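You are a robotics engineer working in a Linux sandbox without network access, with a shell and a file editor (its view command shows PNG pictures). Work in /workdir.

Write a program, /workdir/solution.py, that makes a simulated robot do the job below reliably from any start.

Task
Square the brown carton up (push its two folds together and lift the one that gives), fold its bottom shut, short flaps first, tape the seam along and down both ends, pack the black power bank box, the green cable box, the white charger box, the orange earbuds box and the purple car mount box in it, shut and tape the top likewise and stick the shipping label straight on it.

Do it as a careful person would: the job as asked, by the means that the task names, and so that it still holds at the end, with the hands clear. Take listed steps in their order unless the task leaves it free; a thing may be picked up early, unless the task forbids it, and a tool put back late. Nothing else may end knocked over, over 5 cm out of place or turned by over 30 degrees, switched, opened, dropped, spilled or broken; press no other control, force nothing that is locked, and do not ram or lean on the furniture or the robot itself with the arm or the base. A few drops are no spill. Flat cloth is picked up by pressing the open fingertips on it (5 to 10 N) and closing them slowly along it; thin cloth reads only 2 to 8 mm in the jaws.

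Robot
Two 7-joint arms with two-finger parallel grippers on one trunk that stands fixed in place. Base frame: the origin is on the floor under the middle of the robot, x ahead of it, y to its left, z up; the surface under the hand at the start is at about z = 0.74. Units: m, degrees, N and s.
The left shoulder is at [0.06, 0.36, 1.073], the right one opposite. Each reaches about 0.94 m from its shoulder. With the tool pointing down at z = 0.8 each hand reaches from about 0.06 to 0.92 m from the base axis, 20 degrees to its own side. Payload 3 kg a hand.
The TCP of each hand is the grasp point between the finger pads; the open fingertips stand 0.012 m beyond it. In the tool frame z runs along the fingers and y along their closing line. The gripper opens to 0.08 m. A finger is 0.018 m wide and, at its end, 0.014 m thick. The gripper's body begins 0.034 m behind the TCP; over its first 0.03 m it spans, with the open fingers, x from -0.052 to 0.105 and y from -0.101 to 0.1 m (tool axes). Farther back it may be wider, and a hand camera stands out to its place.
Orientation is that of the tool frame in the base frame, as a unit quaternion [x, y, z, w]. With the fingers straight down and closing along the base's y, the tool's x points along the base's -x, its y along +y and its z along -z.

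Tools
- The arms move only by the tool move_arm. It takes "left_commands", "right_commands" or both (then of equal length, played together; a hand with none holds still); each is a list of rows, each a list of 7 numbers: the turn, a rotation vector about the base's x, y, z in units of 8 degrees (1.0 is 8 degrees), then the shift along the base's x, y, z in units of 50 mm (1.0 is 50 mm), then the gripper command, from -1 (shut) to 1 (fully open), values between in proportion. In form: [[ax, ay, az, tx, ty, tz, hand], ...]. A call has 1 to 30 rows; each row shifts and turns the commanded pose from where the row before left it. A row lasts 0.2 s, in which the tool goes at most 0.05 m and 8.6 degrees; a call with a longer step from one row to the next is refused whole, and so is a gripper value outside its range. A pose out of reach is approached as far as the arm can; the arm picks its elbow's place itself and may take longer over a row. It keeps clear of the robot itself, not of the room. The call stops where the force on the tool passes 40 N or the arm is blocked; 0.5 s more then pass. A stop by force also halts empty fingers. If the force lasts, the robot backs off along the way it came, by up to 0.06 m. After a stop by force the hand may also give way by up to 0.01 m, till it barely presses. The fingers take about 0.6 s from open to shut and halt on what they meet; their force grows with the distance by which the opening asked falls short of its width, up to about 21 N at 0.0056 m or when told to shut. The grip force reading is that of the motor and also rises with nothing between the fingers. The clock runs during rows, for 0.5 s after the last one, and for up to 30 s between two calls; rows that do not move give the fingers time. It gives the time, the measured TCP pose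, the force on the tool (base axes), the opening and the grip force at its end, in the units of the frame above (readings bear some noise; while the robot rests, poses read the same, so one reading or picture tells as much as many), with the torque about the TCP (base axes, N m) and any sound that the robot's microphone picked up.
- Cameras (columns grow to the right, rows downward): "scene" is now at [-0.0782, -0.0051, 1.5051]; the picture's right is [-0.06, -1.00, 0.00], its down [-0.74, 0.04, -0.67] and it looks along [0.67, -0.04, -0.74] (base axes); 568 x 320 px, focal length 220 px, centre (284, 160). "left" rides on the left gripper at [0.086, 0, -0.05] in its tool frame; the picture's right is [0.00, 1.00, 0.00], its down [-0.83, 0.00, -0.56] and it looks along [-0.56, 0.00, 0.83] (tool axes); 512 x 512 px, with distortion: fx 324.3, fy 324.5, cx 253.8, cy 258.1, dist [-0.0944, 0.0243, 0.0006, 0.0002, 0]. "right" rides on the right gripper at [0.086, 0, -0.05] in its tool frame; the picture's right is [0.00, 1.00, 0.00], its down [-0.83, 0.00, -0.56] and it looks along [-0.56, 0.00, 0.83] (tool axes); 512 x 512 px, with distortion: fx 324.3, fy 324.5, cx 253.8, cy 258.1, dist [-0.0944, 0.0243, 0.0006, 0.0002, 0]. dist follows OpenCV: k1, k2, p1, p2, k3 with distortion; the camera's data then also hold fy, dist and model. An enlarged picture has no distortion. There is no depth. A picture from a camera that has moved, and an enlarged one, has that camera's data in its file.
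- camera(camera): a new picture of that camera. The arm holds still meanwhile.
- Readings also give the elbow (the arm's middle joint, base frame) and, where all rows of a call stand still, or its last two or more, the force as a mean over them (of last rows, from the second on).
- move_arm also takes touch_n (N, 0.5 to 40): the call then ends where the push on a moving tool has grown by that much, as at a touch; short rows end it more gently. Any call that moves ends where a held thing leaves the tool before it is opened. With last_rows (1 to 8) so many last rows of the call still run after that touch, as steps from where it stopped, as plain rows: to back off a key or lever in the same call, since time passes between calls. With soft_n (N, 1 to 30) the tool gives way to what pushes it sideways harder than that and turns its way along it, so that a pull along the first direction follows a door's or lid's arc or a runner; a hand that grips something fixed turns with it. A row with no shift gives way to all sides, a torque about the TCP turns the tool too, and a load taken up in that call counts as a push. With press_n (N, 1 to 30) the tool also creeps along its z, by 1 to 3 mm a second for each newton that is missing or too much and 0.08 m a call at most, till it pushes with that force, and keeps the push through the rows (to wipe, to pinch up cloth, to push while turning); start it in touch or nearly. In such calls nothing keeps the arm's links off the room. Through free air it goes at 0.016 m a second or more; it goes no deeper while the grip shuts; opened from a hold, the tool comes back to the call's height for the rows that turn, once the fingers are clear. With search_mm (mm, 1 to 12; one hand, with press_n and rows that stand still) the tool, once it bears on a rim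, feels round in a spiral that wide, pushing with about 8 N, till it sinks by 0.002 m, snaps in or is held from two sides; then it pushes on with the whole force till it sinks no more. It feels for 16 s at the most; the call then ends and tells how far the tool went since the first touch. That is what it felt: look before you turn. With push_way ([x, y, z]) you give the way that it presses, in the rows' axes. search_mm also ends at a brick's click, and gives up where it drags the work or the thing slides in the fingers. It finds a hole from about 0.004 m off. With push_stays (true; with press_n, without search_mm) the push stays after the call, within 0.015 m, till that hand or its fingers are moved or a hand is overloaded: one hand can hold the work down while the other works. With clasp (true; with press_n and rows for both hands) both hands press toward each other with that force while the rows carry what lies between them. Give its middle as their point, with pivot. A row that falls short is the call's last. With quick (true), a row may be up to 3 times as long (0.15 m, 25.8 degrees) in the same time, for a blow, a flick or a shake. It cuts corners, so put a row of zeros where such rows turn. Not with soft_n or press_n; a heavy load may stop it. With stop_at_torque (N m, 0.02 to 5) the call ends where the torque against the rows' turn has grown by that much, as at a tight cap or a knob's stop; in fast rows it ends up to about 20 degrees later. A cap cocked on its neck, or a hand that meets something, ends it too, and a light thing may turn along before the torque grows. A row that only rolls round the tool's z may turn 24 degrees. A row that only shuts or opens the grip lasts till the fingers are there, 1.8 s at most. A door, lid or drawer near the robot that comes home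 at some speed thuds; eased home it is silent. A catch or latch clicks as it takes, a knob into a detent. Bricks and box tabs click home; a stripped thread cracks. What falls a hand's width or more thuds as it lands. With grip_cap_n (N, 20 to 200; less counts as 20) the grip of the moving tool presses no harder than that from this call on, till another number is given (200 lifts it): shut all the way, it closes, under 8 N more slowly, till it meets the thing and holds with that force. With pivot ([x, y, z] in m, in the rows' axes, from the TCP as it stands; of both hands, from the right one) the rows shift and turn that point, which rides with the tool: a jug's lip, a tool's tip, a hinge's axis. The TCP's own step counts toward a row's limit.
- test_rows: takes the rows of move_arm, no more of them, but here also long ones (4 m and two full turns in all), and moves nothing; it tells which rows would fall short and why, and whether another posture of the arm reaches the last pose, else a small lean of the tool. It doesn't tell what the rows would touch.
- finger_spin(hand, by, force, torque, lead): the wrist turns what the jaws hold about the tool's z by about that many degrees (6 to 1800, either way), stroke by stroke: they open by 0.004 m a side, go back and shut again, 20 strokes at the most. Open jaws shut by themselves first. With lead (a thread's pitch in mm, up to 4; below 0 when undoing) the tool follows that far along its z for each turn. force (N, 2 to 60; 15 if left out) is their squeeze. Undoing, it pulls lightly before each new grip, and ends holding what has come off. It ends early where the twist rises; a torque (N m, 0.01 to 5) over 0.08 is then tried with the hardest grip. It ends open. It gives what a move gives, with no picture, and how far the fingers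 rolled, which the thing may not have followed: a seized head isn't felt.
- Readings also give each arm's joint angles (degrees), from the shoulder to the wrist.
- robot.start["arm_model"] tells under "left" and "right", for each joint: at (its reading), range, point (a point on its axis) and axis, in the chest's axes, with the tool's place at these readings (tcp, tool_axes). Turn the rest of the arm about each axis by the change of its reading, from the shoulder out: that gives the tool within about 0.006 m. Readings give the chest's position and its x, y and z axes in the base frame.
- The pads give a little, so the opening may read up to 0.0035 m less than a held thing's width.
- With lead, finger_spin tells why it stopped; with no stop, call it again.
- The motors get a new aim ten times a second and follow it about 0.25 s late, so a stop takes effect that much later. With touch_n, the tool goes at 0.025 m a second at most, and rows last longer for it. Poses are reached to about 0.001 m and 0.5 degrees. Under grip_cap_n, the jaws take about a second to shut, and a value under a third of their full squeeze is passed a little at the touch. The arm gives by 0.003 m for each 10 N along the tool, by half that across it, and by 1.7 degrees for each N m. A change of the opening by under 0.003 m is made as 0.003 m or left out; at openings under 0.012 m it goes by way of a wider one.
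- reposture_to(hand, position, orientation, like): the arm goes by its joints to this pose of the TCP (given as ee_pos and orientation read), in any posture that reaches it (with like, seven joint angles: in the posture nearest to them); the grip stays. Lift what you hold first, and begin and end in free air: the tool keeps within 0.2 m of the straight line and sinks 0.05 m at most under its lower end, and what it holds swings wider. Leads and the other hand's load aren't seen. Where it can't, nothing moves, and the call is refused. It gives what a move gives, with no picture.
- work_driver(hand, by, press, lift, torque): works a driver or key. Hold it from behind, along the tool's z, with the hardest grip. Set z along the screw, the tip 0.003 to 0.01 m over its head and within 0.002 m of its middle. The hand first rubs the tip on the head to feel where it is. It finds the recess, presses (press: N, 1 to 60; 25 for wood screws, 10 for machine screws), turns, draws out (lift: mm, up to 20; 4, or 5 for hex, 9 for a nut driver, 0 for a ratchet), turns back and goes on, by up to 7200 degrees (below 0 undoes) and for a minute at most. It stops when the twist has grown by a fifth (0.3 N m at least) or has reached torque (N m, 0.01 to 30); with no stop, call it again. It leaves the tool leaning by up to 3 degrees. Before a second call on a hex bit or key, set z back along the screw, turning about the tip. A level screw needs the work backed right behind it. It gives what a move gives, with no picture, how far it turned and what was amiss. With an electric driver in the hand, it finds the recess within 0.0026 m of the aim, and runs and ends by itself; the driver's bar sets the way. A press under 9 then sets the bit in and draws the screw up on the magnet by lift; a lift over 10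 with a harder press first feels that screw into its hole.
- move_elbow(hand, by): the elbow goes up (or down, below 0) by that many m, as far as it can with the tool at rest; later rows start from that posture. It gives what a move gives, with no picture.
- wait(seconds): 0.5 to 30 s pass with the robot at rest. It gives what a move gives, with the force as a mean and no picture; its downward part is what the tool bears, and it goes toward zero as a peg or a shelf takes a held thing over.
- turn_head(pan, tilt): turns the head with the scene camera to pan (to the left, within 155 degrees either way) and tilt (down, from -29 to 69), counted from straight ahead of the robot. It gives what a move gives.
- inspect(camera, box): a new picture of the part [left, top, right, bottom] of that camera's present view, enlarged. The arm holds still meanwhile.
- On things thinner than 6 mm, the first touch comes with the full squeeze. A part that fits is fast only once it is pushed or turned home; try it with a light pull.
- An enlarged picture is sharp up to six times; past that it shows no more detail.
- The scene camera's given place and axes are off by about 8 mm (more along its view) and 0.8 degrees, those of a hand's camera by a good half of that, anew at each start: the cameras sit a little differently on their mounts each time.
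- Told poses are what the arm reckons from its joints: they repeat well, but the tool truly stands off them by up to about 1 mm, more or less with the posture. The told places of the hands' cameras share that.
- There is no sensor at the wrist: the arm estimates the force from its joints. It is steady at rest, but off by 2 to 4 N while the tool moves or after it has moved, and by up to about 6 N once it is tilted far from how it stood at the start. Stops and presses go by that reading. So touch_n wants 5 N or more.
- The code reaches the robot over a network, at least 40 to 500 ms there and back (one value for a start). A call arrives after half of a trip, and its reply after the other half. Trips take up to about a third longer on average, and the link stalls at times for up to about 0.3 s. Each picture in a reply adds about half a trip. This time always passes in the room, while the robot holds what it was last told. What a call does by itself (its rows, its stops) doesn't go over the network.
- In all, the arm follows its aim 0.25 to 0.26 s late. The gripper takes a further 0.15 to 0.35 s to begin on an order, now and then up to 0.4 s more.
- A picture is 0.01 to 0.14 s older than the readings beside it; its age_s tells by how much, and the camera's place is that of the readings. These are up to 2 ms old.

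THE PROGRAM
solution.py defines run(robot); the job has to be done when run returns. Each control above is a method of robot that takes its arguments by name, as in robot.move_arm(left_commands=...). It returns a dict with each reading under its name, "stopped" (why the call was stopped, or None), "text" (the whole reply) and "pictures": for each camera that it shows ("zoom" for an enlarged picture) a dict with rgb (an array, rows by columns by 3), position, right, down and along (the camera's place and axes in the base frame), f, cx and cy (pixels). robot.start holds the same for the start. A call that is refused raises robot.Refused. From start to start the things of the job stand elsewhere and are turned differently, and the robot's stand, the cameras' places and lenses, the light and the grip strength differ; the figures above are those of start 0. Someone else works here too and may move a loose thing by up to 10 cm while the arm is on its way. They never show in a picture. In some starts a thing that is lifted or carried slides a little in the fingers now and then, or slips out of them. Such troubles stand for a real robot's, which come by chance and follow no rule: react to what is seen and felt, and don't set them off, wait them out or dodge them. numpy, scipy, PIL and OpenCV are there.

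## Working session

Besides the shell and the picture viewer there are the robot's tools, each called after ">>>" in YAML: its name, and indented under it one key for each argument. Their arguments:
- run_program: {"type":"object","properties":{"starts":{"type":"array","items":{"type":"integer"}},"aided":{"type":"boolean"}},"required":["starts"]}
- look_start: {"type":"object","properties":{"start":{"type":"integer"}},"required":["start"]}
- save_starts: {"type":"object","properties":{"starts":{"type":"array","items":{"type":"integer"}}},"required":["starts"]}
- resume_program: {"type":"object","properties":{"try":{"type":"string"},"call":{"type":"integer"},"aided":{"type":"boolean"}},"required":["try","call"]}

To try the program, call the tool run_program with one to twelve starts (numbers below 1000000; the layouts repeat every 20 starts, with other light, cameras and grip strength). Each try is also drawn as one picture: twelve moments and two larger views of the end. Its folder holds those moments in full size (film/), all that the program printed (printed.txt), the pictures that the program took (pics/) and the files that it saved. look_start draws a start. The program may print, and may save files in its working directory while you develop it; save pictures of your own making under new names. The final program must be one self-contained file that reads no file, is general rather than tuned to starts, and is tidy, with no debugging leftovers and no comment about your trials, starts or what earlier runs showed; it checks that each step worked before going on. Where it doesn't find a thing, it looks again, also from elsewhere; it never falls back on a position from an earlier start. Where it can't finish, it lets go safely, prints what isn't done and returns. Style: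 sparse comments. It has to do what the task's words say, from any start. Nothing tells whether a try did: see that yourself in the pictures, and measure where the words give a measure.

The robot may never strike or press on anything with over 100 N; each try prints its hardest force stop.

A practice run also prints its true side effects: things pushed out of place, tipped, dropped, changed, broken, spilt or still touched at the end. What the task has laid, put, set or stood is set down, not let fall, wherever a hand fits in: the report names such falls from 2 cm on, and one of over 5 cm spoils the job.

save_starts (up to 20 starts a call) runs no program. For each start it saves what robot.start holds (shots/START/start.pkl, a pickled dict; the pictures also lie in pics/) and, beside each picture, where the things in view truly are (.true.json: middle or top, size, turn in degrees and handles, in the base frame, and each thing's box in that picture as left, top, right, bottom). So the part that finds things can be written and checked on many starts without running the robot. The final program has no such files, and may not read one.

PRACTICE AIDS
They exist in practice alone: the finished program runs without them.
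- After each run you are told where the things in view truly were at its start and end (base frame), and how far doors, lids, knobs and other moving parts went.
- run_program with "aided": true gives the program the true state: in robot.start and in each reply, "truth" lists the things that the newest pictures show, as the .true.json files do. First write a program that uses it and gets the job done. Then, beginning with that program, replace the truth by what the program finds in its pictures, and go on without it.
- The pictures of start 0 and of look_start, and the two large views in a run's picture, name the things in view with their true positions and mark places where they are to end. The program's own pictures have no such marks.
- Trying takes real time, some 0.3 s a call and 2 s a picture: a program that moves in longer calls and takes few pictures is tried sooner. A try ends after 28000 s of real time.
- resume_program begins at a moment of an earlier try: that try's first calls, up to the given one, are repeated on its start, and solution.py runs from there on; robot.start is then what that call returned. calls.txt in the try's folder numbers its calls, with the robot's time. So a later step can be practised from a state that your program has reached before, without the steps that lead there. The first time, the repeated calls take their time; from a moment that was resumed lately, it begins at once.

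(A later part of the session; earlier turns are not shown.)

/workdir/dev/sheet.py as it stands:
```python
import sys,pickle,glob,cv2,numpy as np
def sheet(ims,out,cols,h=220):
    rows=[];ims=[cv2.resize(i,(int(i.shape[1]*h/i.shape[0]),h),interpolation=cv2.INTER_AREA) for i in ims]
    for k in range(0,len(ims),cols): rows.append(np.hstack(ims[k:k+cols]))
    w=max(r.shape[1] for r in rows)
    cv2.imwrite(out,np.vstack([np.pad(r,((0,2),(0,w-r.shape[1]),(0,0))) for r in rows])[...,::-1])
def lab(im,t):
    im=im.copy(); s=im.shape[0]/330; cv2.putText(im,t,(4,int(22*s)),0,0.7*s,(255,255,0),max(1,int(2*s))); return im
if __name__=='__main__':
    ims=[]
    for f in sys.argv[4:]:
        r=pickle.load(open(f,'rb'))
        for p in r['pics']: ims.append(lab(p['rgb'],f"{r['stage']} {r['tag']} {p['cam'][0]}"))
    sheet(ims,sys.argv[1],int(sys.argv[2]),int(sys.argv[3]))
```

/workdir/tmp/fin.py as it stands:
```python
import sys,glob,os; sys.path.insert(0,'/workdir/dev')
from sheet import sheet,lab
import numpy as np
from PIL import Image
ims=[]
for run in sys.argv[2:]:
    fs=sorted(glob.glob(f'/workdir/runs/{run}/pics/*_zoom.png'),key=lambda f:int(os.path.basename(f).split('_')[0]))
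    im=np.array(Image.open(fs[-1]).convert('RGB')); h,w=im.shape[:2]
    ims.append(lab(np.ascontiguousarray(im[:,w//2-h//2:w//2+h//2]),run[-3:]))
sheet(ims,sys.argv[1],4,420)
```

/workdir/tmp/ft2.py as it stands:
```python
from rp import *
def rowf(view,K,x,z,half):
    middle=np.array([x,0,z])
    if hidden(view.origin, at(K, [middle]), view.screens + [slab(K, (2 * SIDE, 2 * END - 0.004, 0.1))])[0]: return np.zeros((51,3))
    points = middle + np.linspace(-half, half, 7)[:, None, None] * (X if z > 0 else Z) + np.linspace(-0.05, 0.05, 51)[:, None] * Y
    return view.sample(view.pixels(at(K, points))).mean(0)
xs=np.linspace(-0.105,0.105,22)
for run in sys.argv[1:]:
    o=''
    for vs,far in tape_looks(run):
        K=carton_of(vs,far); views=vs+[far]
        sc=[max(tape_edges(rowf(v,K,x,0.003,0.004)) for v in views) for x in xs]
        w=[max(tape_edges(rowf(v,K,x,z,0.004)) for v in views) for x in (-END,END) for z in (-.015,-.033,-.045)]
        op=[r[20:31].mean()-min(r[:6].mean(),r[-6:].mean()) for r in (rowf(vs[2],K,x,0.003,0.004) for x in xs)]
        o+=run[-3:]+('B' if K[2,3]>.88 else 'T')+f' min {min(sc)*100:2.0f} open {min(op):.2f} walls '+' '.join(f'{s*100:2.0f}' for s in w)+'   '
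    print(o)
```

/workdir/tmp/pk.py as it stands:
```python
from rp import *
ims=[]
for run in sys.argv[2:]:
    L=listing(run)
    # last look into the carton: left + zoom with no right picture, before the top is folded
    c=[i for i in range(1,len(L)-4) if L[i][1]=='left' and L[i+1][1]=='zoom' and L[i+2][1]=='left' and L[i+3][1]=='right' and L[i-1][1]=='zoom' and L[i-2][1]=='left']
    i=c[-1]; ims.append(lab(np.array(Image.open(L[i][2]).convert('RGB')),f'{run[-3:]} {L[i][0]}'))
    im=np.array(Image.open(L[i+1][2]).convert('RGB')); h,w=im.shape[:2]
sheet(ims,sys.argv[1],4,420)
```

```bash
cd /workdir && python3 tmp/mock.py 0 1 2>&1 | tail -15; cp solution.py old/sol_099_tidy.py; for f in 1_core 2_vision 3_job; do cp dev/p$f.py old/p${f%%_*}_099.py; done; python3 -m pyflakes solution.py 2>&1 | head
```

```text
The carton is packed, taped and labelled.
0 348
python3.13: No module named pyflakes
```

>>> run_program:
  starts: [200,201,202,203,204,205,206,207,208,209,210,211]
  aided: false

```text
start 200: the program ran to its end; ended at 867 s after 494 calls; force stops 0; side effects: none; picture: runs/099_start200/film.png
truly, at the start (base frame, m): brown carton middle [0.542, 0.046, 0.742], turned -91.0 degrees; black power bank box middle [0.491, 0.251, 0.762], turned -92.0 degrees; brown carton inside top [0.497, 0.047, 0.818], turned -91.0 degrees; green cable box middle [0.576, 0.361, 0.76], turned -92.0 degrees; white charger box middle [0.609, 0.251, 0.765], turned -90.0 degrees; orange earbuds box middle [0.691, 0.361, 0.763], turned -90.0 degrees; purple car mount box middle [0.706, 0.251, 0.765], turned -88.0 degrees; shipping label middle [0.578, -0.502, 0.815], turned -92.0 degrees; red tape gun middle [0.6, -0.319, 0.769], turned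 11.0 degrees; brown carton back top flap middle [0.627, -0.106, 0.751], turned to 0.0 degrees (shut 90.0, open 0.0); brown carton back wall middle [0.538, -0.104, 0.751], turned to 178.0 degrees (shut 90.0, open 0.0); brown carton back bottom flap middle [0.45, -0.102, 0.751], turned to 0.0 degrees (shut 90.0, open 0.0); brown carton front top flap middle [0.63, 0.044, 0.742], turned to 0.0 degrees (shut 90.0, open 0.0); picking mat middle [0.591, 0.306, 0.744], turned -90.0 degrees; leaflet middle [0.89, -0.035, 0.873], turned -90.0 degrees; brown carton left top flap middle [0.627, 0.079, 0.748], turned to 0.0 degrees (shut 90.0, open 0.0)
truly, at the end (base frame, m): brown carton middle [0.62, 0.144, 0.792], turned -1.0 degrees; shipping label middle [0.614, 0.033, 0.845], turned -91.0 degrees; label feeder middle [0.604, -0.503, 0.777], turned -92.0 degrees; red tape gun middle [0.608, -0.322, 0.769], turned 15.0 degrees; picking mat middle [0.591, 0.306, 0.744], turned -90.0 degrees; brown carton left top flap middle [0.547, 0.07, 0.839], turned to 89.7 degrees (shut 90.0, open 0.0); brown carton front top flap middle [0.619, 0.106, 0.843], turned to 90.0 degrees (shut 90.0, open 0.0)
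truly, parts that move: brown carton back top flap turns from 90 (shut) to 0 (open) degrees: 0 at the start, -69 to 90.3 on the way, 89.9 at the end; brown carton back wall turns from 90 (shut) to 0 (open) degrees: 178 at the start, 45 to 178 on the way, 91.5 at the end; brown carton back bottom flap turns from 90 (shut) to 0 (open) degrees: 0 at the start, 0 to 90.3 on the way, 90 at the end; brown carton front top flap turns from 90 (shut) to 0 (open) degrees: 0 at the start, -69.1 to 90.3 on the way, 90 at the end; brown carton left top flap turns from 90 (shut) to 0 (open) degrees: 0 at the start, 0 to 120.4 on the way, 89.7 at the end; brown carton right top flap turns from 90 (shut) to 0 (open) degrees: -0 at the start, -0 to 115.9 on the way, 89.7 at the end; brown carton right wall turns from 90 (shut) to 0 (open) degrees: 2 at the start, 2 to 135 on the way, 88.5 at the end; brown carton right bottom flap turns from 90 (shut) to 0 (open) degrees: -0 at the start, -0 to 126.4 on the way, 89.7 at the end
The carton is packed, taped and labelled.

start 201: the program ran to its end; ended at 973 s after 502 calls; force stops 0; side effects: none; picture: runs/099_start201/film.png
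truly, at the start (base frame, m): brown carton middle [0.556, 0.015, 0.742], turned -108.0 degrees; black power bank box middle [0.421, 0.267, 0.762], turned -99.0 degrees; brown carton inside top [0.513, 0.029, 0.818], turned -108.0 degrees; green cable box middle [0.518, 0.366, 0.76], turned -99.0 degrees; white charger box middle [0.538, 0.253, 0.765], turned -97.0 degrees; orange earbuds box middle [0.632, 0.353, 0.763], turned -97.0 degrees; purple car mount box middle [0.634, 0.242, 0.765], turned -95.0 degrees; shipping label middle [0.555, -0.501, 0.815], turned -86.0 degrees; picking mat middle [0.527, 0.31, 0.744], turned -97.0 degrees; brown carton back top flap middle [0.595, -0.154, 0.751], turned to 0.0 degrees (shut 90.0, open 0.0); brown carton back wall middle [0.51, -0.128, 0.751], turned to 178.0 degrees (shut 90.0, open 0.0); red tape gun middle [0.53, -0.335, 0.769], turned 10.0 degrees; brown carton back bottom flap middle [0.426, -0.101, 0.751], turned to 0.0 degrees (shut 90.0, open 0.0); brown carton front top flap middle [0.64, -0.012, 0.742], turned to 0.0 degrees (shut 90.0, open 0.0); blue polishing cloth middle [0.808, 0.474, 0.758], its own corners [[0.749, 0.547, 0.749], [0.787, 0.465, 0.741], [0.796, 0.419, 0.744], [0.862, 0.554, 0.741]], 26% lying open; brown carton left top flap middle [0.647, 0.023, 0.748], turned to 0.0 degrees (shut 90.0, open 0.0)
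truly, at the end (base frame, m): brown carton middle [0.606, 0.146, 0.792], turned 0.0 degrees; shipping label middle [0.601, 0.034, 0.845], turned -90.0 degrees; red tape gun middle [0.523, -0.339, 0.769], turned 11.0 degrees; picking mat middle [0.527, 0.31, 0.744], turned -97.0 degrees; label feeder middle [0.581, -0.499, 0.777], turned -86.0 degrees; brown carton front top flap middle [0.606, 0.107, 0.843], turned to 90.0 degrees (shut 90.0, open 0.0); brown carton left top flap middle [0.534, 0.07, 0.839], turned to 89.7 degrees (shut 90.0, open 0.0)
truly, parts that move: brown carton back top flap turns from 90 (shut) to 0 (open) degrees: 0 at the start, -69.9 to 90.3 on the way, 89.9 at the end; brown carton back wall turns from 90 (shut) to 0 (open) degrees: 178 at the start, 45 to 178 on the way, 91.2 at the end; brown carton back bottom flap turns from 90 (shut) to 0 (open) degrees: 0 at the start, 0 to 90.3 on the way, 90 at the end; brown carton front top flap turns from 90 (shut) to 0 (open) degrees: 0 at the start, -67.5 to 90.3 on the way, 90 at the end; brown carton left top flap turns from 90 (shut) to 0 (open) degrees: 0 at the start, -1.3 to 114.2 on the way, 89.7 at the end; brown carton right top flap turns from 90 (shut) to 0 (open) degrees: -0 at the start, -0 to 116.6 on the way, 89.7 at the end; brown carton right wall turns from 90 (shut) to 0 (open) degrees: 2 at the start, 2 to 135 on the way, 88.8 at the end; brown carton right bottom flap turns from 90 (shut) to 0 (open) degrees: -0 at the start, -0 to 121.1 on the way, 89.7 at the end
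The carton is packed, taped and labelled.

start 202: the program ran to its end; ended at 988 s after 512 calls; force stops 0; side effects: none; picture: runs/099_start202/film.png
truly, at the start (base frame, m): black power bank box middle [0.535, 0.35, 0.762], turned -92.0 degrees; brown carton inside top [0.56, 0.14, 0.818], turned -90.0 degrees; green cable box middle [0.62, 0.46, 0.76], turned -92.0 degrees; white charger box middle [0.653, 0.35, 0.765], turned -90.0 degrees; orange earbuds box middle [0.735, 0.46, 0.763], turned -90.0 degrees; purple car mount box middle [0.75, 0.35, 0.765], turned -88.0 degrees; shipping label middle [0.624, -0.395, 0.815], turned -90.0 degrees; red tape gun middle [0.63, -0.235, 0.769], turned 10.0 degrees; brown carton back top flap middle [0.694, -0.01, 0.751], turned to 0.0 degrees (shut 90.0, open 0.0); brown carton back wall middle [0.605, -0.01, 0.751], turned to 178.0 degrees (shut 90.0, open 0.0); brown carton back bottom flap middle [0.516, -0.01, 0.751], turned to 0.0 degrees (shut 90.0, open 0.0); label feeder middle [0.65, -0.395, 0.777], turned -90.0 degrees; brown carton front top flap middle [0.694, 0.14, 0.742], turned to 0.0 degrees (shut 90.0, open 0.0); leaflet middle [0.94, 0.065, 0.873], turned -90.0 degrees; brown carton left top flap middle [0.69, 0.175, 0.748], turned to 0.0 degrees (shut 90.0, open 0.0); brown carton left wall middle [0.605, 0.175, 0.748], turned to 2.0 degrees (shut 90.0, open 0.0)
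truly, at the end (base frame, m): brown carton middle [0.62, 0.144, 0.792], turned -1.0 degrees; shipping label middle [0.613, 0.031, 0.845], turned -91.0 degrees; label feeder middle [0.65, -0.395, 0.777], turned -90.0 degrees; picking mat middle [0.635, 0.405, 0.744], turned -90.0 degrees; brown carton left top flap middle [0.547, 0.069, 0.839], turned to 89.7 degrees (shut 90.0, open 0.0); brown carton front top flap middle [0.62, 0.106, 0.843], turned to 90.0 degrees (shut 90.0, open 0.0)
truly, parts that move: brown carton back top flap turns from 90 (shut) to 0 (open) degrees: 0 at the start, -67.9 to 90.3 on the way, 90 at the end; brown carton back wall turns from 90 (shut) to 0 (open) degrees: 178 at the start, 45 to 178 on the way, 91.3 at the end; brown carton back bottom flap turns from 90 (shut) to 0 (open) degrees: 0 at the start, 0 to 90.3 on the way, 90 at the end; brown carton front top flap turns from 90 (shut) to 0 (open) degrees: 0 at the start, -67.9 to 90.3 on the way, 90 at the end; brown carton left top flap turns from 90 (shut) to 0 (open) degrees: 0 at the start, -1.4 to 126.8 on the way, 89.7 at the end; brown carton left wall turns from 90 (shut) to 0 (open) degrees: 2 at the start, 2 to 135 on the way, 88.7 at the end; brown carton left bottom flap turns from 90 (shut) to 0 (open) degrees: 0 at the start, 0 to 112.7 on the way, 89.7 at the end; brown carton front bottom flap turns from 90 (shut) to 0 (open) degrees: 0 at the start, 0 to 90.3 on the way, 90 at the end
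The carton is packed, taped and labelled.

start 203: the program ran to its end; ended at 982 s after 547 calls; force stops 0; side effects: none; picture: runs/099_start203/film.png
truly, at the start (base frame, m): brown carton middle [0.609, -0.03, 0.742], turned -91.0 degrees; black power bank box middle [0.485, 0.193, 0.762], turned -90.0 degrees; brown carton inside top [0.565, -0.03, 0.818], turned -91.0 degrees; green cable box middle [0.566, 0.306, 0.76], turned -90.0 degrees; white charger box middle [0.603, 0.197, 0.765], turned -88.0 degrees; orange earbuds box middle [0.681, 0.31, 0.763], turned -88.0 degrees; purple car mount box middle [0.7, 0.2, 0.765], turned -86.0 degrees; shipping label middle [0.598, -0.551, 0.815], turned -96.0 degrees; picking mat middle [0.583, 0.251, 0.744], turned -88.0 degrees; brown carton back wall middle [0.607, -0.18, 0.751], turned to 178.0 degrees (shut 90.0, open 0.0); brown carton back bottom flap middle [0.519, -0.179, 0.751], turned to 0.0 degrees (shut 90.0, open 0.0); red tape gun middle [0.596, -0.371, 0.769], turned 13.0 degrees; brown carton back top flap middle [0.696, -0.181, 0.751], turned to 0.0 degrees (shut 90.0, open 0.0); brown carton front bottom flap middle [0.52, -0.029, 0.742], turned to 0.0 degrees (shut 90.0, open 0.0); brown carton left bottom flap middle [0.525, 0.006, 0.748], turned to 0.0 degrees (shut 90.0, open 0.0); brown carton left wall middle [0.61, 0.005, 0.748], turned to 2.0 degrees (shut 90.0, open 0.0)
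truly, at the end (base frame, m): brown carton middle [0.619, 0.084, 0.792], turned -3.0 degrees; shipping label middle [0.609, -0.029, 0.845], turned -93.0 degrees; red tape gun middle [0.602, -0.373, 0.769], turned 16.0 degrees; picking mat middle [0.583, 0.251, 0.744], turned -88.0 degrees; label feeder middle [0.624, -0.553, 0.777], turned -96.0 degrees
truly, parts that move: brown carton back wall turns from 90 (shut) to 0 (open) degrees: 178 at the start, 45 to 178 on the way, 91.1 at the end; brown carton back bottom flap turns from 90 (shut) to 0 (open) degrees: 0 at the start, 0 to 90.3 on the way, 90 at the end; brown carton back top flap turns from 90 (shut) to 0 (open) degrees: 0 at the start, -68.7 to 90.3 on the way, 89.7 at the end; brown carton front bottom flap turns from 90 (shut) to 0 (open) degrees: 0 at the start, 0 to 90.3 on the way, 90 at the end; brown carton left bottom flap turns from 90 (shut) to 0 (open) degrees: 0 at the start, 0 to 110.4 on the way, 89.7 at the end; brown carton left wall turns from 90 (shut) to 0 (open) degrees: 2 at the start, 2 to 135 on the way, 88.9 at the end; brown carton right wall turns from 90 (shut) to 0 (open) degrees: 2 at the start, 2 to 135 on the way, 88.9 at the end; brown carton right bottom flap turns from 90 (shut) to 0 (open) degrees: -0 at the start, -0 to 128.5 on the way, 89.7 at the end
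Packing was cut short: stopped in row 4 (left hand): the held thing left the tool; the commanded pose is now the measured one
Trying again: stopped in row 6 (right hand): the held thing left the tool; the commanded pose is now the measured one
The carton is packed, taped and labelled.

start 204: the program ran to its end; ended at 917 s after 500 calls; force stops 0; side effects: none; picture: runs/099_start204/film.png
truly, at the start (base frame, m): brown carton middle [0.655, 0.14, 0.742], turned -90.0 degrees; black power bank box middle [0.585, 0.35, 0.762], turned -92.0 degrees; brown carton inside top [0.61, 0.14, 0.818], turned -90.0 degrees; green cable box middle [0.67, 0.46, 0.76], turned -92.0 degrees; white charger box middle [0.703, 0.35, 0.765], turned -90.0 degrees; orange earbuds box middle [0.785, 0.46, 0.763], turned -90.0 degrees; purple car mount box middle [0.8, 0.35, 0.765], turned -88.0 degrees; shipping label middle [0.674, -0.395, 0.815], turned -90.0 degrees; brown carton left bottom flap middle [0.57, 0.175, 0.748], turned to 0.0 degrees (shut 90.0, open 0.0); brown carton back bottom flap middle [0.566, -0.01, 0.751], turned to 0.0 degrees (shut 90.0, open 0.0); brown carton right bottom flap middle [0.57, -0.045, 0.744], turned to -0.0 degrees (shut 90.0, open 0.0); brown carton front bottom flap middle [0.566, 0.14, 0.742], turned to 0.0 degrees (shut 90.0, open 0.0); brown carton left wall middle [0.655, 0.175, 0.748], turned to 2.0 degrees (shut 90.0, open 0.0); picking mat middle [0.685, 0.405, 0.744], turned -90.0 degrees; brown carton back wall middle [0.655, -0.01, 0.751], turned to 178.0 degrees (shut 90.0, open 0.0)
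truly, at the end (base frame, m): brown carton middle [0.622, 0.138, 0.792], turned -6.0 degrees; shipping label middle [0.606, 0.025, 0.845], turned -96.0 degrees; brown carton left top flap middle [0.544, 0.07, 0.839], turned to 89.7 degrees (shut 90.0, open 0.0); brown carton front top flap middle [0.619, 0.1, 0.843], turned to 90.0 degrees (shut 90.0, open 0.0)
truly, parts that move: brown carton left bottom flap turns from 90 (shut) to 0 (open) degrees: 0 at the start, 0 to 108.4 on the way, 89.7 at the end; brown carton back bottom flap turns from 90 (shut) to 0 (open) degrees: 0 at the start, 0 to 90.3 on the way, 90 at the end; brown carton right bottom flap turns from 90 (shut) to 0 (open) degrees: -0 at the start, -0 to 124.9 on the way, 89.7 at the end; brown carton front bottom flap turns from 90 (shut) to 0 (open) degrees: 0 at the start, 0 to 90.3 on the way, 90 at the end; brown carton left wall turns from 90 (shut) to 0 (open) degrees: 2 at the start, 2 to 135 on the way, 88.2 at the end; brown carton back wall turns from 90 (shut) to 0 (open) degrees: 178 at the start, 45 to 178 on the way, 91.8 at the end; brown carton left top flap turns from 90 (shut) to 0 (open) degrees: 0 at the start, -1.5 to 116.4 on the way, 89.7 at the end; brown carton front top flap turns from 90 (shut) to 0 (open) degrees: 0 at the start, -67.4 to 90.3 on the way, 90 at the end
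The carton is packed, taped and labelled.

start 205: the program ran to its end; ended at 948 s after 495 calls; force stops 0; side effects: none; picture: runs/099_start205/film.png
truly, at the start (base frame, m): brown carton middle [0.476, 0.013, 0.742], turned -89.0 degrees; black power bank box middle [0.438, 0.255, 0.762], turned -96.0 degrees; brown carton inside top [0.432, 0.012, 0.818], turned -89.0 degrees; green cable box middle [0.531, 0.358, 0.76], turned -96.0 degrees; white charger box middle [0.556, 0.246, 0.765], turned -94.0 degrees; orange earbuds box middle [0.646, 0.35, 0.763], turned -94.0 degrees; purple car mount box middle [0.653, 0.239, 0.765], turned -92.0 degrees; shipping label middle [0.508, -0.497, 0.815], turned -89.0 degrees; brown carton back top flap middle [0.568, -0.135, 0.751], turned to 0.0 degrees (shut 90.0, open 0.0); leaflet middle [0.84, -0.035, 0.873], turned -90.0 degrees; brown carton back wall middle [0.48, -0.137, 0.751], turned to 178.0 degrees (shut 90.0, open 0.0); brown carton front top flap middle [0.565, 0.015, 0.742], turned to 0.0 degrees (shut 90.0, open 0.0); picking mat middle [0.542, 0.303, 0.744], turned -94.0 degrees; brown carton left top flap middle [0.561, 0.05, 0.748], turned to 0.0 degrees (shut 90.0, open 0.0); red tape gun middle [0.523, -0.318, 0.769], turned 6.0 degrees; brown carton left wall middle [0.476, 0.048, 0.748], turned to 2.0 degrees (shut 90.0, open 0.0)
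truly, at the end (base frame, m): brown carton middle [0.606, 0.144, 0.792], turned -1.0 degrees; shipping label middle [0.601, 0.031, 0.845], turned -91.0 degrees; label feeder middle [0.534, -0.496, 0.777], turned -89.0 degrees; red tape gun middle [0.527, -0.326, 0.769], turned 9.0 degrees; picking mat middle [0.542, 0.303, 0.744], turned -94.0 degrees; brown carton front top flap middle [0.605, 0.106, 0.843], turned to 90.0 degrees (shut 90.0, open 0.0); brown carton left top flap middle [0.532, 0.069, 0.839], turned to 89.7 degrees (shut 90.0, open 0.0)
truly, parts that move: brown carton back top flap turns from 90 (shut) to 0 (open) degrees: 0 at the start, -68.1 to 90.3 on the way, 89.9 at the end; brown carton back wall turns from 90 (shut) to 0 (open) degrees: 178 at the start, 45 to 178 on the way, 91 at the end; brown carton front top flap turns from 90 (shut) to 0 (open) degrees: 0 at the start, -69.3 to 90.3 on the way, 90 at the end; brown carton left top flap turns from 90 (shut) to 0 (open) degrees: 0 at the start, -1.1 to 118.1 on the way, 89.7 at the end; brown carton left wall turns from 90 (shut) to 0 (open) degrees: 2 at the start, 2 to 135 on the way, 89 at the end; brown carton right wall turns from 90 (shut) to 0 (open) degrees: 2 at the start, 2 to 135 on the way, 89 at the end; brown carton right bottom flap turns from 90 (shut) to 0 (open) degrees: -0 at the start, -0 to 122.7 on the way, 89.7 at the end; brown carton right top flap turns from 90 (shut) to 0 (open) degrees: -0 at the start, -0 to 116.3 on the way, 89.7 at the end
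The carton is packed, taped and labelled.

start 206: the program ran to its end; ended at 869 s after 503 calls; force stops 0; side effects: none; picture: runs/099_start206/film.png
truly, at the start (base frame, m): brown carton middle [0.607, 0.154, 0.742], turned -84.0 degrees; black power bank box middle [0.588, 0.354, 0.762], turned -93.0 degrees; brown carton inside top [0.563, 0.15, 0.818], turned -84.0 degrees; green cable box middle [0.676, 0.463, 0.76], turned -93.0 degrees; white charger box middle [0.706, 0.352, 0.765], turned -91.0 degrees; orange earbuds box middle [0.791, 0.46, 0.763], turned -91.0 degrees; purple car mount box middle [0.803, 0.35, 0.765], turned -89.0 degrees; shipping label middle [0.693, -0.403, 0.815], turned -85.0 degrees; brown carton back bottom flap middle [0.534, -0.004, 0.751], turned to 0.0 degrees (shut 90.0, open 0.0); brown carton left bottom flap middle [0.519, 0.18, 0.748], turned to 0.0 degrees (shut 90.0, open 0.0); brown carton back wall middle [0.623, 0.005, 0.751], turned to 178.0 degrees (shut 90.0, open 0.0); brown carton front bottom flap middle [0.519, 0.145, 0.742], turned to 0.0 degrees (shut 90.0, open 0.0); brown carton left wall middle [0.604, 0.189, 0.748], turned to 2.0 degrees (shut 90.0, open 0.0); picking mat middle [0.689, 0.407, 0.744], turned -91.0 degrees; brown carton back top flap middle [0.711, 0.014, 0.751], turned to 0.0 degrees (shut 90.0, open 0.0); brown carton left top flap middle [0.688, 0.198, 0.748], turned to 0.0 degrees (shut 90.0, open 0.0)
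truly, at the end (base frame, m): brown carton middle [0.62, 0.141, 0.792], turned -2.0 degrees; shipping label middle [0.611, 0.027, 0.845], turned -92.0 degrees; brown carton left top flap middle [0.545, 0.068, 0.839], turned to 89.7 degrees (shut 90.0, open 0.0); brown carton front top flap middle [0.619, 0.103, 0.843], turned to 90.0 degrees (shut 90.0, open 0.0)
truly, parts that move: brown carton back bottom flap turns from 90 (shut) to 0 (open) degrees: 0 at the start, 0 to 90.3 on the way, 90 at the end; brown carton left bottom flap turns from 90 (shut) to 0 (open) degrees: 0 at the start, 0 to 112.7 on the way, 89.7 at the end; brown carton back wall turns from 90 (shut) to 0 (open) degrees: 178 at the start, 45 to 178 on the way, 91.5 at the end; brown carton front bottom flap turns from 90 (shut) to 0 (open) degrees: 0 at the start, 0 to 90.3 on the way, 90 at the end; brown carton left wall turns from 90 (shut) to 0 (open) degrees: 2 at the start, 2 to 135 on the way, 88.5 at the end; brown carton back top flap turns from 90 (shut) to 0 (open) degrees: 0 at the start, -68.3 to 90.3 on the way, 90 at the end; brown carton left top flap turns from 90 (shut) to 0 (open) degrees: 0 at the start, 0 to 122 on the way, 89.7 at the end; brown carton front top flap turns from 90 (shut) to 0 (open) degrees: 0 at the start, -68.5 to 90.3 on the way, 90 at the end
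The carton is packed, taped and labelled.

start 207: the program ran to its end; ended at 938 s after 491 calls; force stops 0; side effects: none; picture: runs/099_start207/film.png
truly, at the start (base frame, m): brown carton middle [0.601, 0.043, 0.742], turned -86.0 degrees; black power bank box middle [0.525, 0.26, 0.762], turned -98.0 degrees; brown carton inside top [0.556, 0.04, 0.818], turned -86.0 degrees; green cable box middle [0.62, 0.362, 0.76], turned -98.0 degrees; white charger box middle [0.642, 0.249, 0.765], turned -96.0 degrees; orange earbuds box middle [0.735, 0.351, 0.763], turned -96.0 degrees; purple car mount box middle [0.739, 0.24, 0.765], turned -94.0 degrees; shipping label middle [0.623, -0.502, 0.815], turned -92.0 degrees; picking mat middle [0.63, 0.306, 0.744], turned -96.0 degrees; brown carton back bottom flap middle [0.522, -0.112, 0.751], turned to 0.0 degrees (shut 90.0, open 0.0); brown carton front bottom flap middle [0.512, 0.037, 0.742], turned to 0.0 degrees (shut 90.0, open 0.0); brown carton left bottom flap middle [0.514, 0.073, 0.748], turned to 0.0 degrees (shut 90.0, open 0.0); brown carton back wall middle [0.611, -0.107, 0.751], turned to 178.0 degrees (shut 90.0, open 0.0); brown carton left wall middle [0.599, 0.078, 0.748], turned to 2.0 degrees (shut 90.0, open 0.0); brown carton left top flap middle [0.683, 0.084, 0.748], turned to 0.0 degrees (shut 90.0, open 0.0); brown carton back top flap middle [0.699, -0.101, 0.751], turned to 0.0 degrees (shut 90.0, open 0.0)
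truly, at the end (base frame, m): brown carton middle [0.622, 0.138, 0.792], turned -6.0 degrees; shipping label middle [0.608, 0.027, 0.845], turned -96.0 degrees; label feeder middle [0.649, -0.503, 0.777], turned -92.0 degrees; brown carton left top flap middle [0.543, 0.07, 0.839], turned to 89.7 degrees (shut 90.0, open 0.0); picking mat middle [0.63, 0.306, 0.744], turned -96.0 degrees; brown carton front top flap middle [0.618, 0.1, 0.843], turned to 90.0 degrees (shut 90.0, open 0.0); red tape gun middle [0.652, -0.31, 0.769], turned 3.0 degrees
truly, parts that move: brown carton back bottom flap turns from 90 (shut) to 0 (open) degrees: 0 at the start, 0 to 90.3 on the way, 90 at the end; brown carton front bottom flap turns from 90 (shut) to 0 (open) degrees: 0 at the start, 0 to 90.3 on the way, 90 at the end; brown carton left bottom flap turns from 90 (shut) to 0 (open) degrees: 0 at the start, 0 to 108.8 on the way, 89.7 at the end; brown carton back wall turns from 90 (shut) to 0 (open) degrees: 178 at the start, 45 to 178 on the way, 91.5 at the end; brown carton left wall turns from 90 (shut) to 0 (open) degrees: 2 at the start, 2 to 135 on the way, 88.5 at the end; brown carton left top flap turns from 90 (shut) to 0 (open) degrees: 0 at the start, -0.1 to 116.8 on the way, 89.7 at the end; brown carton back top flap turns from 90 (shut) to 0 (open) degrees: 0 at the start, -68.1 to 90.3 on the way, 89.8 at the end; brown carton right bottom flap turns from 90 (shut) to 0 (open) degrees: -0 at the start, -0 to 126.2 on the way, 89.7 at the end
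The carton is packed, taped and labelled.

start 208: the program ran to its end; ended at 939 s after 491 calls; force stops 0; side effects: none; picture: runs/099_start208/film.png
truly, at the start (base frame, m): brown carton middle [0.516, 0.012, 0.742], turned -88.0 degrees; black power bank box middle [0.475, 0.264, 0.762], turned -99.0 degrees; brown carton inside top [0.471, 0.011, 0.818], turned -88.0 degrees; green cable box middle [0.573, 0.362, 0.76], turned -99.0 degrees; white charger box middle [0.592, 0.248, 0.765], turned -97.0 degrees; orange earbuds box middle [0.687, 0.347, 0.763], turned -97.0 degrees; purple car mount box middle [0.688, 0.236, 0.765], turned -95.0 degrees; shipping label middle [0.574, -0.495, 0.815], turned -90.0 degrees; brown carton back top flap middle [0.61, -0.134, 0.751], turned to 0.0 degrees (shut 90.0, open 0.0); brown carton back wall middle [0.521, -0.138, 0.751], turned to 178.0 degrees (shut 90.0, open 0.0); red tape gun middle [0.593, -0.332, 0.769], turned 11.0 degrees; brown carton front top flap middle [0.605, 0.015, 0.742], turned to 0.0 degrees (shut 90.0, open 0.0); brown carton back bottom flap middle [0.433, -0.141, 0.751], turned to 0.0 degrees (shut 90.0, open 0.0); brown carton left top flap middle [0.599, 0.05, 0.748], turned to 0.0 degrees (shut 90.0, open 0.0); leaflet middle [0.89, -0.035, 0.873], turned -90.0 degrees; brown carton left wall middle [0.514, 0.047, 0.748], turned to 2.0 degrees (shut 90.0, open 0.0)
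truly, at the end (base frame, m): brown carton middle [0.621, 0.141, 0.792], turned -2.0 degrees; shipping label middle [0.613, 0.026, 0.845], turned -91.0 degrees; label feeder middle [0.6, -0.495, 0.777], turned -90.0 degrees; red tape gun middle [0.592, -0.334, 0.769], turned 11.0 degrees; picking mat middle [0.581, 0.305, 0.744], turned -97.0 degrees; brown carton left top flap middle [0.546, 0.067, 0.839], turned to 89.7 degrees (shut 90.0, open 0.0); brown carton front top flap middle [0.62, 0.103, 0.843], turned to 90.0 degrees (shut 90.0, open 0.0)
truly, parts that move: brown carton back top flap turns from 90 (shut) to 0 (open) degrees: 0 at the start, -68.6 to 90.3 on the way, 89.9 at the end; brown carton back wall turns from 90 (shut) to 0 (open) degrees: 178 at the start, 45 to 178 on the way, 91 at the end; brown carton front top flap turns from 90 (shut) to 0 (open) degrees: 0 at the start, -68.4 to 90.3 on the way, 90 at the end; brown carton back bottom flap turns from 90 (shut) to 0 (open) degrees: 0 at the start, 0 to 90.3 on the way, 90 at the end; brown carton left top flap turns from 90 (shut) to 0 (open) degrees: 0 at the start, -0.3 to 124.3 on the way, 89.7 at the end; brown carton left wall turns from 90 (shut) to 0 (open) degrees: 2 at the start, 2 to 135 on the way, 89 at the end; brown carton right top flap turns from 90 (shut) to 0 (open) degrees: -0 at the start, -0 to 113.5 on the way, 89.7 at the end; brown carton right wall turns from 90 (shut) to 0 (open) degrees: 2 at the start, 2 to 135 on the way, 89 at the end
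The carton is packed, taped and labelled.

start 209: the program ran to its end; ended at 1166 s after 612 calls; force stops 0; side effects: none; picture: runs/099_start209/film.png
truly, at the start (base frame, m): brown carton middle [0.553, 0.175, 0.742], turned -111.0 degrees; black power bank box middle [0.484, 0.393, 0.762], turned -89.0 degrees; brown carton inside top [0.511, 0.191, 0.818], turned -111.0 degrees; green cable box middle [0.564, 0.507, 0.76], turned -89.0 degrees; white charger box middle [0.602, 0.399, 0.765], turned -87.0 degrees; orange earbuds box middle [0.679, 0.513, 0.763], turned -87.0 degrees; purple car mount box middle [0.699, 0.404, 0.765], turned -85.0 degrees; shipping label middle [0.557, -0.355, 0.815], turned -83.0 degrees; brown carton back top flap middle [0.583, 0.003, 0.751], turned to 0.0 degrees (shut 90.0, open 0.0); brown carton back wall middle [0.5, 0.035, 0.751], turned to 178.0 degrees (shut 90.0, open 0.0); brown carton front top flap middle [0.636, 0.143, 0.742], turned to 0.0 degrees (shut 90.0, open 0.0); brown carton left top flap middle [0.645, 0.177, 0.748], turned to 0.0 degrees (shut 90.0, open 0.0); brown carton left wall middle [0.565, 0.208, 0.748], turned to 2.0 degrees (shut 90.0, open 0.0); brown carton back bottom flap middle [0.417, 0.066, 0.751], turned to 0.0 degrees (shut 90.0, open 0.0); red tape gun middle [0.568, -0.194, 0.769], turned 5.0 degrees; brown carton front bottom flap middle [0.47, 0.206, 0.742], turned to 0.0 degrees (shut 90.0, open 0.0)
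truly, at the end (base frame, m): brown carton middle [0.62, 0.145, 0.792], turned 0.0 degrees; shipping label middle [0.616, 0.032, 0.847], turned -90.0 degrees; label feeder middle [0.583, -0.352, 0.777], turned -83.0 degrees; picking mat middle [0.582, 0.453, 0.744], turned -87.0 degrees; red tape gun middle [0.572, -0.205, 0.769], turned 10.0 degrees; brown carton front top flap middle [0.62, 0.107, 0.844], turned to 88.2 degrees (shut 90.0, open 0.0); brown carton left top flap middle [0.547, 0.069, 0.839], turned to 89.6 degrees (shut 90.0, open 0.0)
truly, parts that move: brown carton back top flap turns from 90 (shut) to 0 (open) degrees: 0 at the start, -68.9 to 90.3 on the way, 87.9 at the end; brown carton back wall turns from 90 (shut) to 0 (open) degrees: 178 at the start, 45 to 178 on the way, 91.1 at the end; brown carton front top flap turns from 90 (shut) to 0 (open) degrees: 0 at the start, -68.5 to 90.3 on the way, 88.2 at the end; brown carton left top flap turns from 90 (shut) to 0 (open) degrees: 0 at the start, -0.2 to 121.5 on the way, 89.6 at the end; brown carton left wall turns from 90 (shut) to 0 (open) degrees: 2 at the start, 2 to 135 on the way, 88.9 at the end; brown carton back bottom flap turns from 90 (shut) to 0 (open) degrees: 0 at the start, 0 to 90.3 on the way, 90 at the end; brown carton front bottom flap turns from 90 (shut) to 0 (open) degrees: 0 at the start, 0 to 90.3 on the way, 90 at the end; brown carton left bottom flap turns from 90 (shut) to 0 (open) degrees: 0 at the start, 0 to 108.8 on the way, 89.7 at the end
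Packing was cut short: stopped in row 14 (left hand): the held thing left the tool; the commanded pose is now the measured one
Trying again: the tape gun does not sit in the hand
Trying again: stopped in row 6 (right hand): the held thing left the tool; the commanded pose is now the measured one
The carton is packed, taped and labelled.

start 210: the program ran to its end; ended at 917 s after 493 calls; force stops 0; side effects: none; picture: runs/099_start210/film.png
truly, at the start (base frame, m): brown carton middle [0.501, 0.016, 0.742], turned -105.0 degrees; black power bank box middle [0.427, 0.241, 0.762], turned -87.0 degrees; brown carton inside top [0.458, 0.027, 0.818], turned -105.0 degrees; green cable box middle [0.502, 0.358, 0.76], turned -87.0 degrees; white charger box middle [0.545, 0.251, 0.765], turned -85.0 degrees; orange earbuds box middle [0.617, 0.367, 0.763], turned -85.0 degrees; purple car mount box middle [0.641, 0.259, 0.765], turned -83.0 degrees; shipping label middle [0.519, -0.503, 0.815], turned -92.0 degrees; brown carton back top flap middle [0.55, -0.152, 0.751], turned to 0.0 degrees (shut 90.0, open 0.0); red tape gun middle [0.531, -0.335, 0.769], turned 7.0 degrees; picking mat middle [0.522, 0.304, 0.744], turned -85.0 degrees; brown carton back wall middle [0.464, -0.129, 0.751], turned to 178.0 degrees (shut 90.0, open 0.0); brown carton front top flap middle [0.587, -0.007, 0.742], turned to 0.0 degrees (shut 90.0, open 0.0); brown carton left top flap middle [0.592, 0.028, 0.748], turned to 0.0 degrees (shut 90.0, open 0.0); brown carton left bottom flap middle [0.428, 0.071, 0.748], turned to 0.0 degrees (shut 90.0, open 0.0); brown carton back bottom flap middle [0.378, -0.107, 0.751], turned to 0.0 degrees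 (shut 90.0, open 0.0)
truly, at the end (base frame, m): brown carton middle [0.606, 0.132, 0.792], turned -6.0 degrees; shipping label middle [0.594, 0.021, 0.845], turned -95.0 degrees; red tape gun middle [0.534, -0.339, 0.769], turned 6.0 degrees; label feeder middle [0.545, -0.504, 0.777], turned -92.0 degrees; picking mat middle [0.522, 0.304, 0.744], turned -85.0 degrees; brown carton left top flap middle [0.527, 0.064, 0.839], turned to 89.7 degrees (shut 90.0, open 0.0); brown carton front top flap middle [0.602, 0.094, 0.843], turned to 90.0 degrees (shut 90.0, open 0.0)
truly, parts that move: brown carton back top flap turns from 90 (shut) to 0 (open) degrees: 0 at the start, -68.9 to 90.3 on the way, 89.9 at the end; brown carton back wall turns from 90 (shut) to 0 (open) degrees: 178 at the start, 45 to 178 on the way, 91.2 at the end; brown carton front top flap turns from 90 (shut) to 0 (open) degrees: 0 at the start, -68.1 to 90.3 on the way, 90 at the end; brown carton left top flap turns from 90 (shut) to 0 (open) degrees: 0 at the start, 0 to 138.1 on the way, 89.7 at the end; brown carton left bottom flap turns from 90 (shut) to 0 (open) degrees: 0 at the start, 0 to 114 on the way, 89.7 at the end; brown carton back bottom flap turns from 90 (shut) to 0 (open) degrees: 0 at the start, 0 to 90.3 on the way, 90 at the end; brown carton right top flap turns from 90 (shut) to 0 (open) degrees: -0 at the start, -0 to 106.9 on the way, 89.7 at the end; brown carton right wall turns from 90 (shut) to 0 (open) degrees: 2 at the start, 2 to 135 on the way, 88.8 at the end
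The carton is packed, taped and labelled.

start 211: the program ran to its end; ended at 915 s after 503 calls; force stops 0; side effects: none; picture: runs/099_start211/film.png
truly, at the start (base frame, m): brown carton middle [0.605, 0.09, 0.742], turned -90.0 degrees; black power bank box middle [0.535, 0.3, 0.762], turned -92.0 degrees; brown carton inside top [0.56, 0.09, 0.818], turned -90.0 degrees; green cable box middle [0.62, 0.41, 0.76], turned -92.0 degrees; white charger box middle [0.653, 0.3, 0.765], turned -90.0 degrees; orange earbuds box middle [0.735, 0.41, 0.763], turned -90.0 degrees; purple car mount box middle [0.75, 0.3, 0.765], turned -88.0 degrees; shipping label middle [0.624, -0.445, 0.815], turned -90.0 degrees; brown carton back bottom flap middle [0.516, -0.06, 0.751], turned to 0.0 degrees (shut 90.0, open 0.0); brown carton back wall middle [0.605, -0.06, 0.751], turned to 178.0 degrees (shut 90.0, open 0.0); picking mat middle [0.635, 0.355, 0.744], turned -90.0 degrees; brown carton front bottom flap middle [0.516, 0.09, 0.742], turned to 0.0 degrees (shut 90.0, open 0.0); brown carton left bottom flap middle [0.52, 0.125, 0.748], turned to 0.0 degrees (shut 90.0, open 0.0); brown carton back top flap middle [0.694, -0.06, 0.751], turned to 0.0 degrees (shut 90.0, open 0.0); brown carton left wall middle [0.605, 0.125, 0.748], turned to 2.0 degrees (shut 90.0, open 0.0); red tape gun middle [0.63, -0.285, 0.769], turned 10.0 degrees
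truly, at the end (base frame, m): brown carton middle [0.62, 0.144, 0.792], turned -1.0 degrees; shipping label middle [0.614, 0.031, 0.845], turned -91.0 degrees; label feeder middle [0.65, -0.445, 0.777], turned -90.0 degrees; picking mat middle [0.635, 0.355, 0.744], turned -90.0 degrees; brown carton front top flap middle [0.619, 0.106, 0.843], turned to 90.0 degrees (shut 90.0, open 0.0); brown carton left top flap middle [0.546, 0.069, 0.839], turned to 89.7 degrees (shut 90.0, open 0.0); red tape gun middle [0.637, -0.285, 0.769], turned 13.0 degrees
truly, parts that move: brown carton back bottom flap turns from 90 (shut) to 0 (open) degrees: 0 at the start, 0 to 90.3 on the way, 89.9 at the end; brown carton back wall turns from 90 (shut) to 0 (open) degrees: 178 at the start, 45 to 178 on the way, 91.3 at the end; brown carton front bottom flap turns from 90 (shut) to 0 (open) degrees: 0 at the start, 0 to 90.3 on the way, 89.9 at the end; brown carton left bottom flap turns from 90 (shut) to 0 (open) degrees: 0 at the start, 0 to 111.3 on the way, 89.7 at the end; brown carton back top flap turns from 90 (shut) to 0 (open) degrees: 0 at the start, -67.6 to 90.3 on the way, 89.8 at the end; brown carton left wall turns from 90 (shut) to 0 (open) degrees: 2 at the start, 2 to 135 on the way, 88.7 at the end; brown carton left top flap turns from 90 (shut) to 0 (open) degrees: 0 at the start, 0 to 119.6 on the way, 89.7 at the end; brown carton right wall turns from 90 (shut) to 0 (open) degrees: 2 at the start, 2 to 135 on the way, 88.7 at the end
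The carton is packed, taped and labelled.
```

```bash
cd /workdir/tmp; R=$(cd ../runs; ls -d 099_start*); python3 ft2.py $R; python3 fin.py fin99.png $R; python3 pk.py pk99.png $R; python3 rp.py rp99a.png $(echo $R | cut -d' ' -f1-6); python3 rp.py rp99b.png $(echo $R | cut -d' ' -f7-12); ls -la fin99.png pk99.png rp99a.png rp99b.png
```

```text
200B min 31 open -0.36 walls 43 34 30 12 14 13   200T min 33 open -0.25 walls 30 33 33 15 16 15   
201B min 32 open -0.24 walls 28 26 25 20 21 17   201T min 31 open -0.24 walls 26 29 31 17 15 15   
202B min 36 open -0.34 walls 45 39 40 14 14 14   202T min 38 open -0.29 walls 25 23 23 12 10 11   
203B min 33 open -0.34 walls 43 39 31 13 15 14   203T min 30 open -0.34 walls 23 22 21 13 14 12   
204B min 43 open -0.21 walls 51 49 48 15 14 12   204T min 42 open -0.33 walls 45 45 47 13 15 12   
205B min 31 open -0.25 walls 33 29 31 19 22 15   205T min 36 open -0.25 walls 35 34 33 22 18 21   
206B min 37 open -0.40 walls 48 49 50 16 15 14   206T min 37 open -0.31 walls 49 48 50 18 15 16   
207B min 30 open -0.52 walls 46 43 44 14 14 17   207T min 38 open -0.26 walls 25 25 24 15 16 12   
208B min 31 open -0.43 walls 44 38 34 17 18 15   208T min 40 open -0.32 walls 26 29 29 18 17 14   
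209B min 38 open -0.34 walls 39 34 36 15 17 15   209T min 37 open -0.27 walls 32 36 29 14  9 11   
210B min 35 open -0.43 walls 37 27 28 20 23 17   210T min 37 open -0.27 walls 29 31 34 16 15 13   
211B min 28 open -0.24 walls 49 43 43 14 15 14   211T min 35 open -0.35 walls 28 26 23 13 12 11   
12
12
-rw-r--r-- 1 agent agent 2650199 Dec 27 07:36 fin99.png
-rw-r--r-- 1 agent agent 3016623 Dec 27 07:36 pk99.png
-rw-r--r-- 1 agent agent  678670 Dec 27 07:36 rp99a.png
-rw-r--r-- 1 agent agent  680856 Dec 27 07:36 rp99b.png
```

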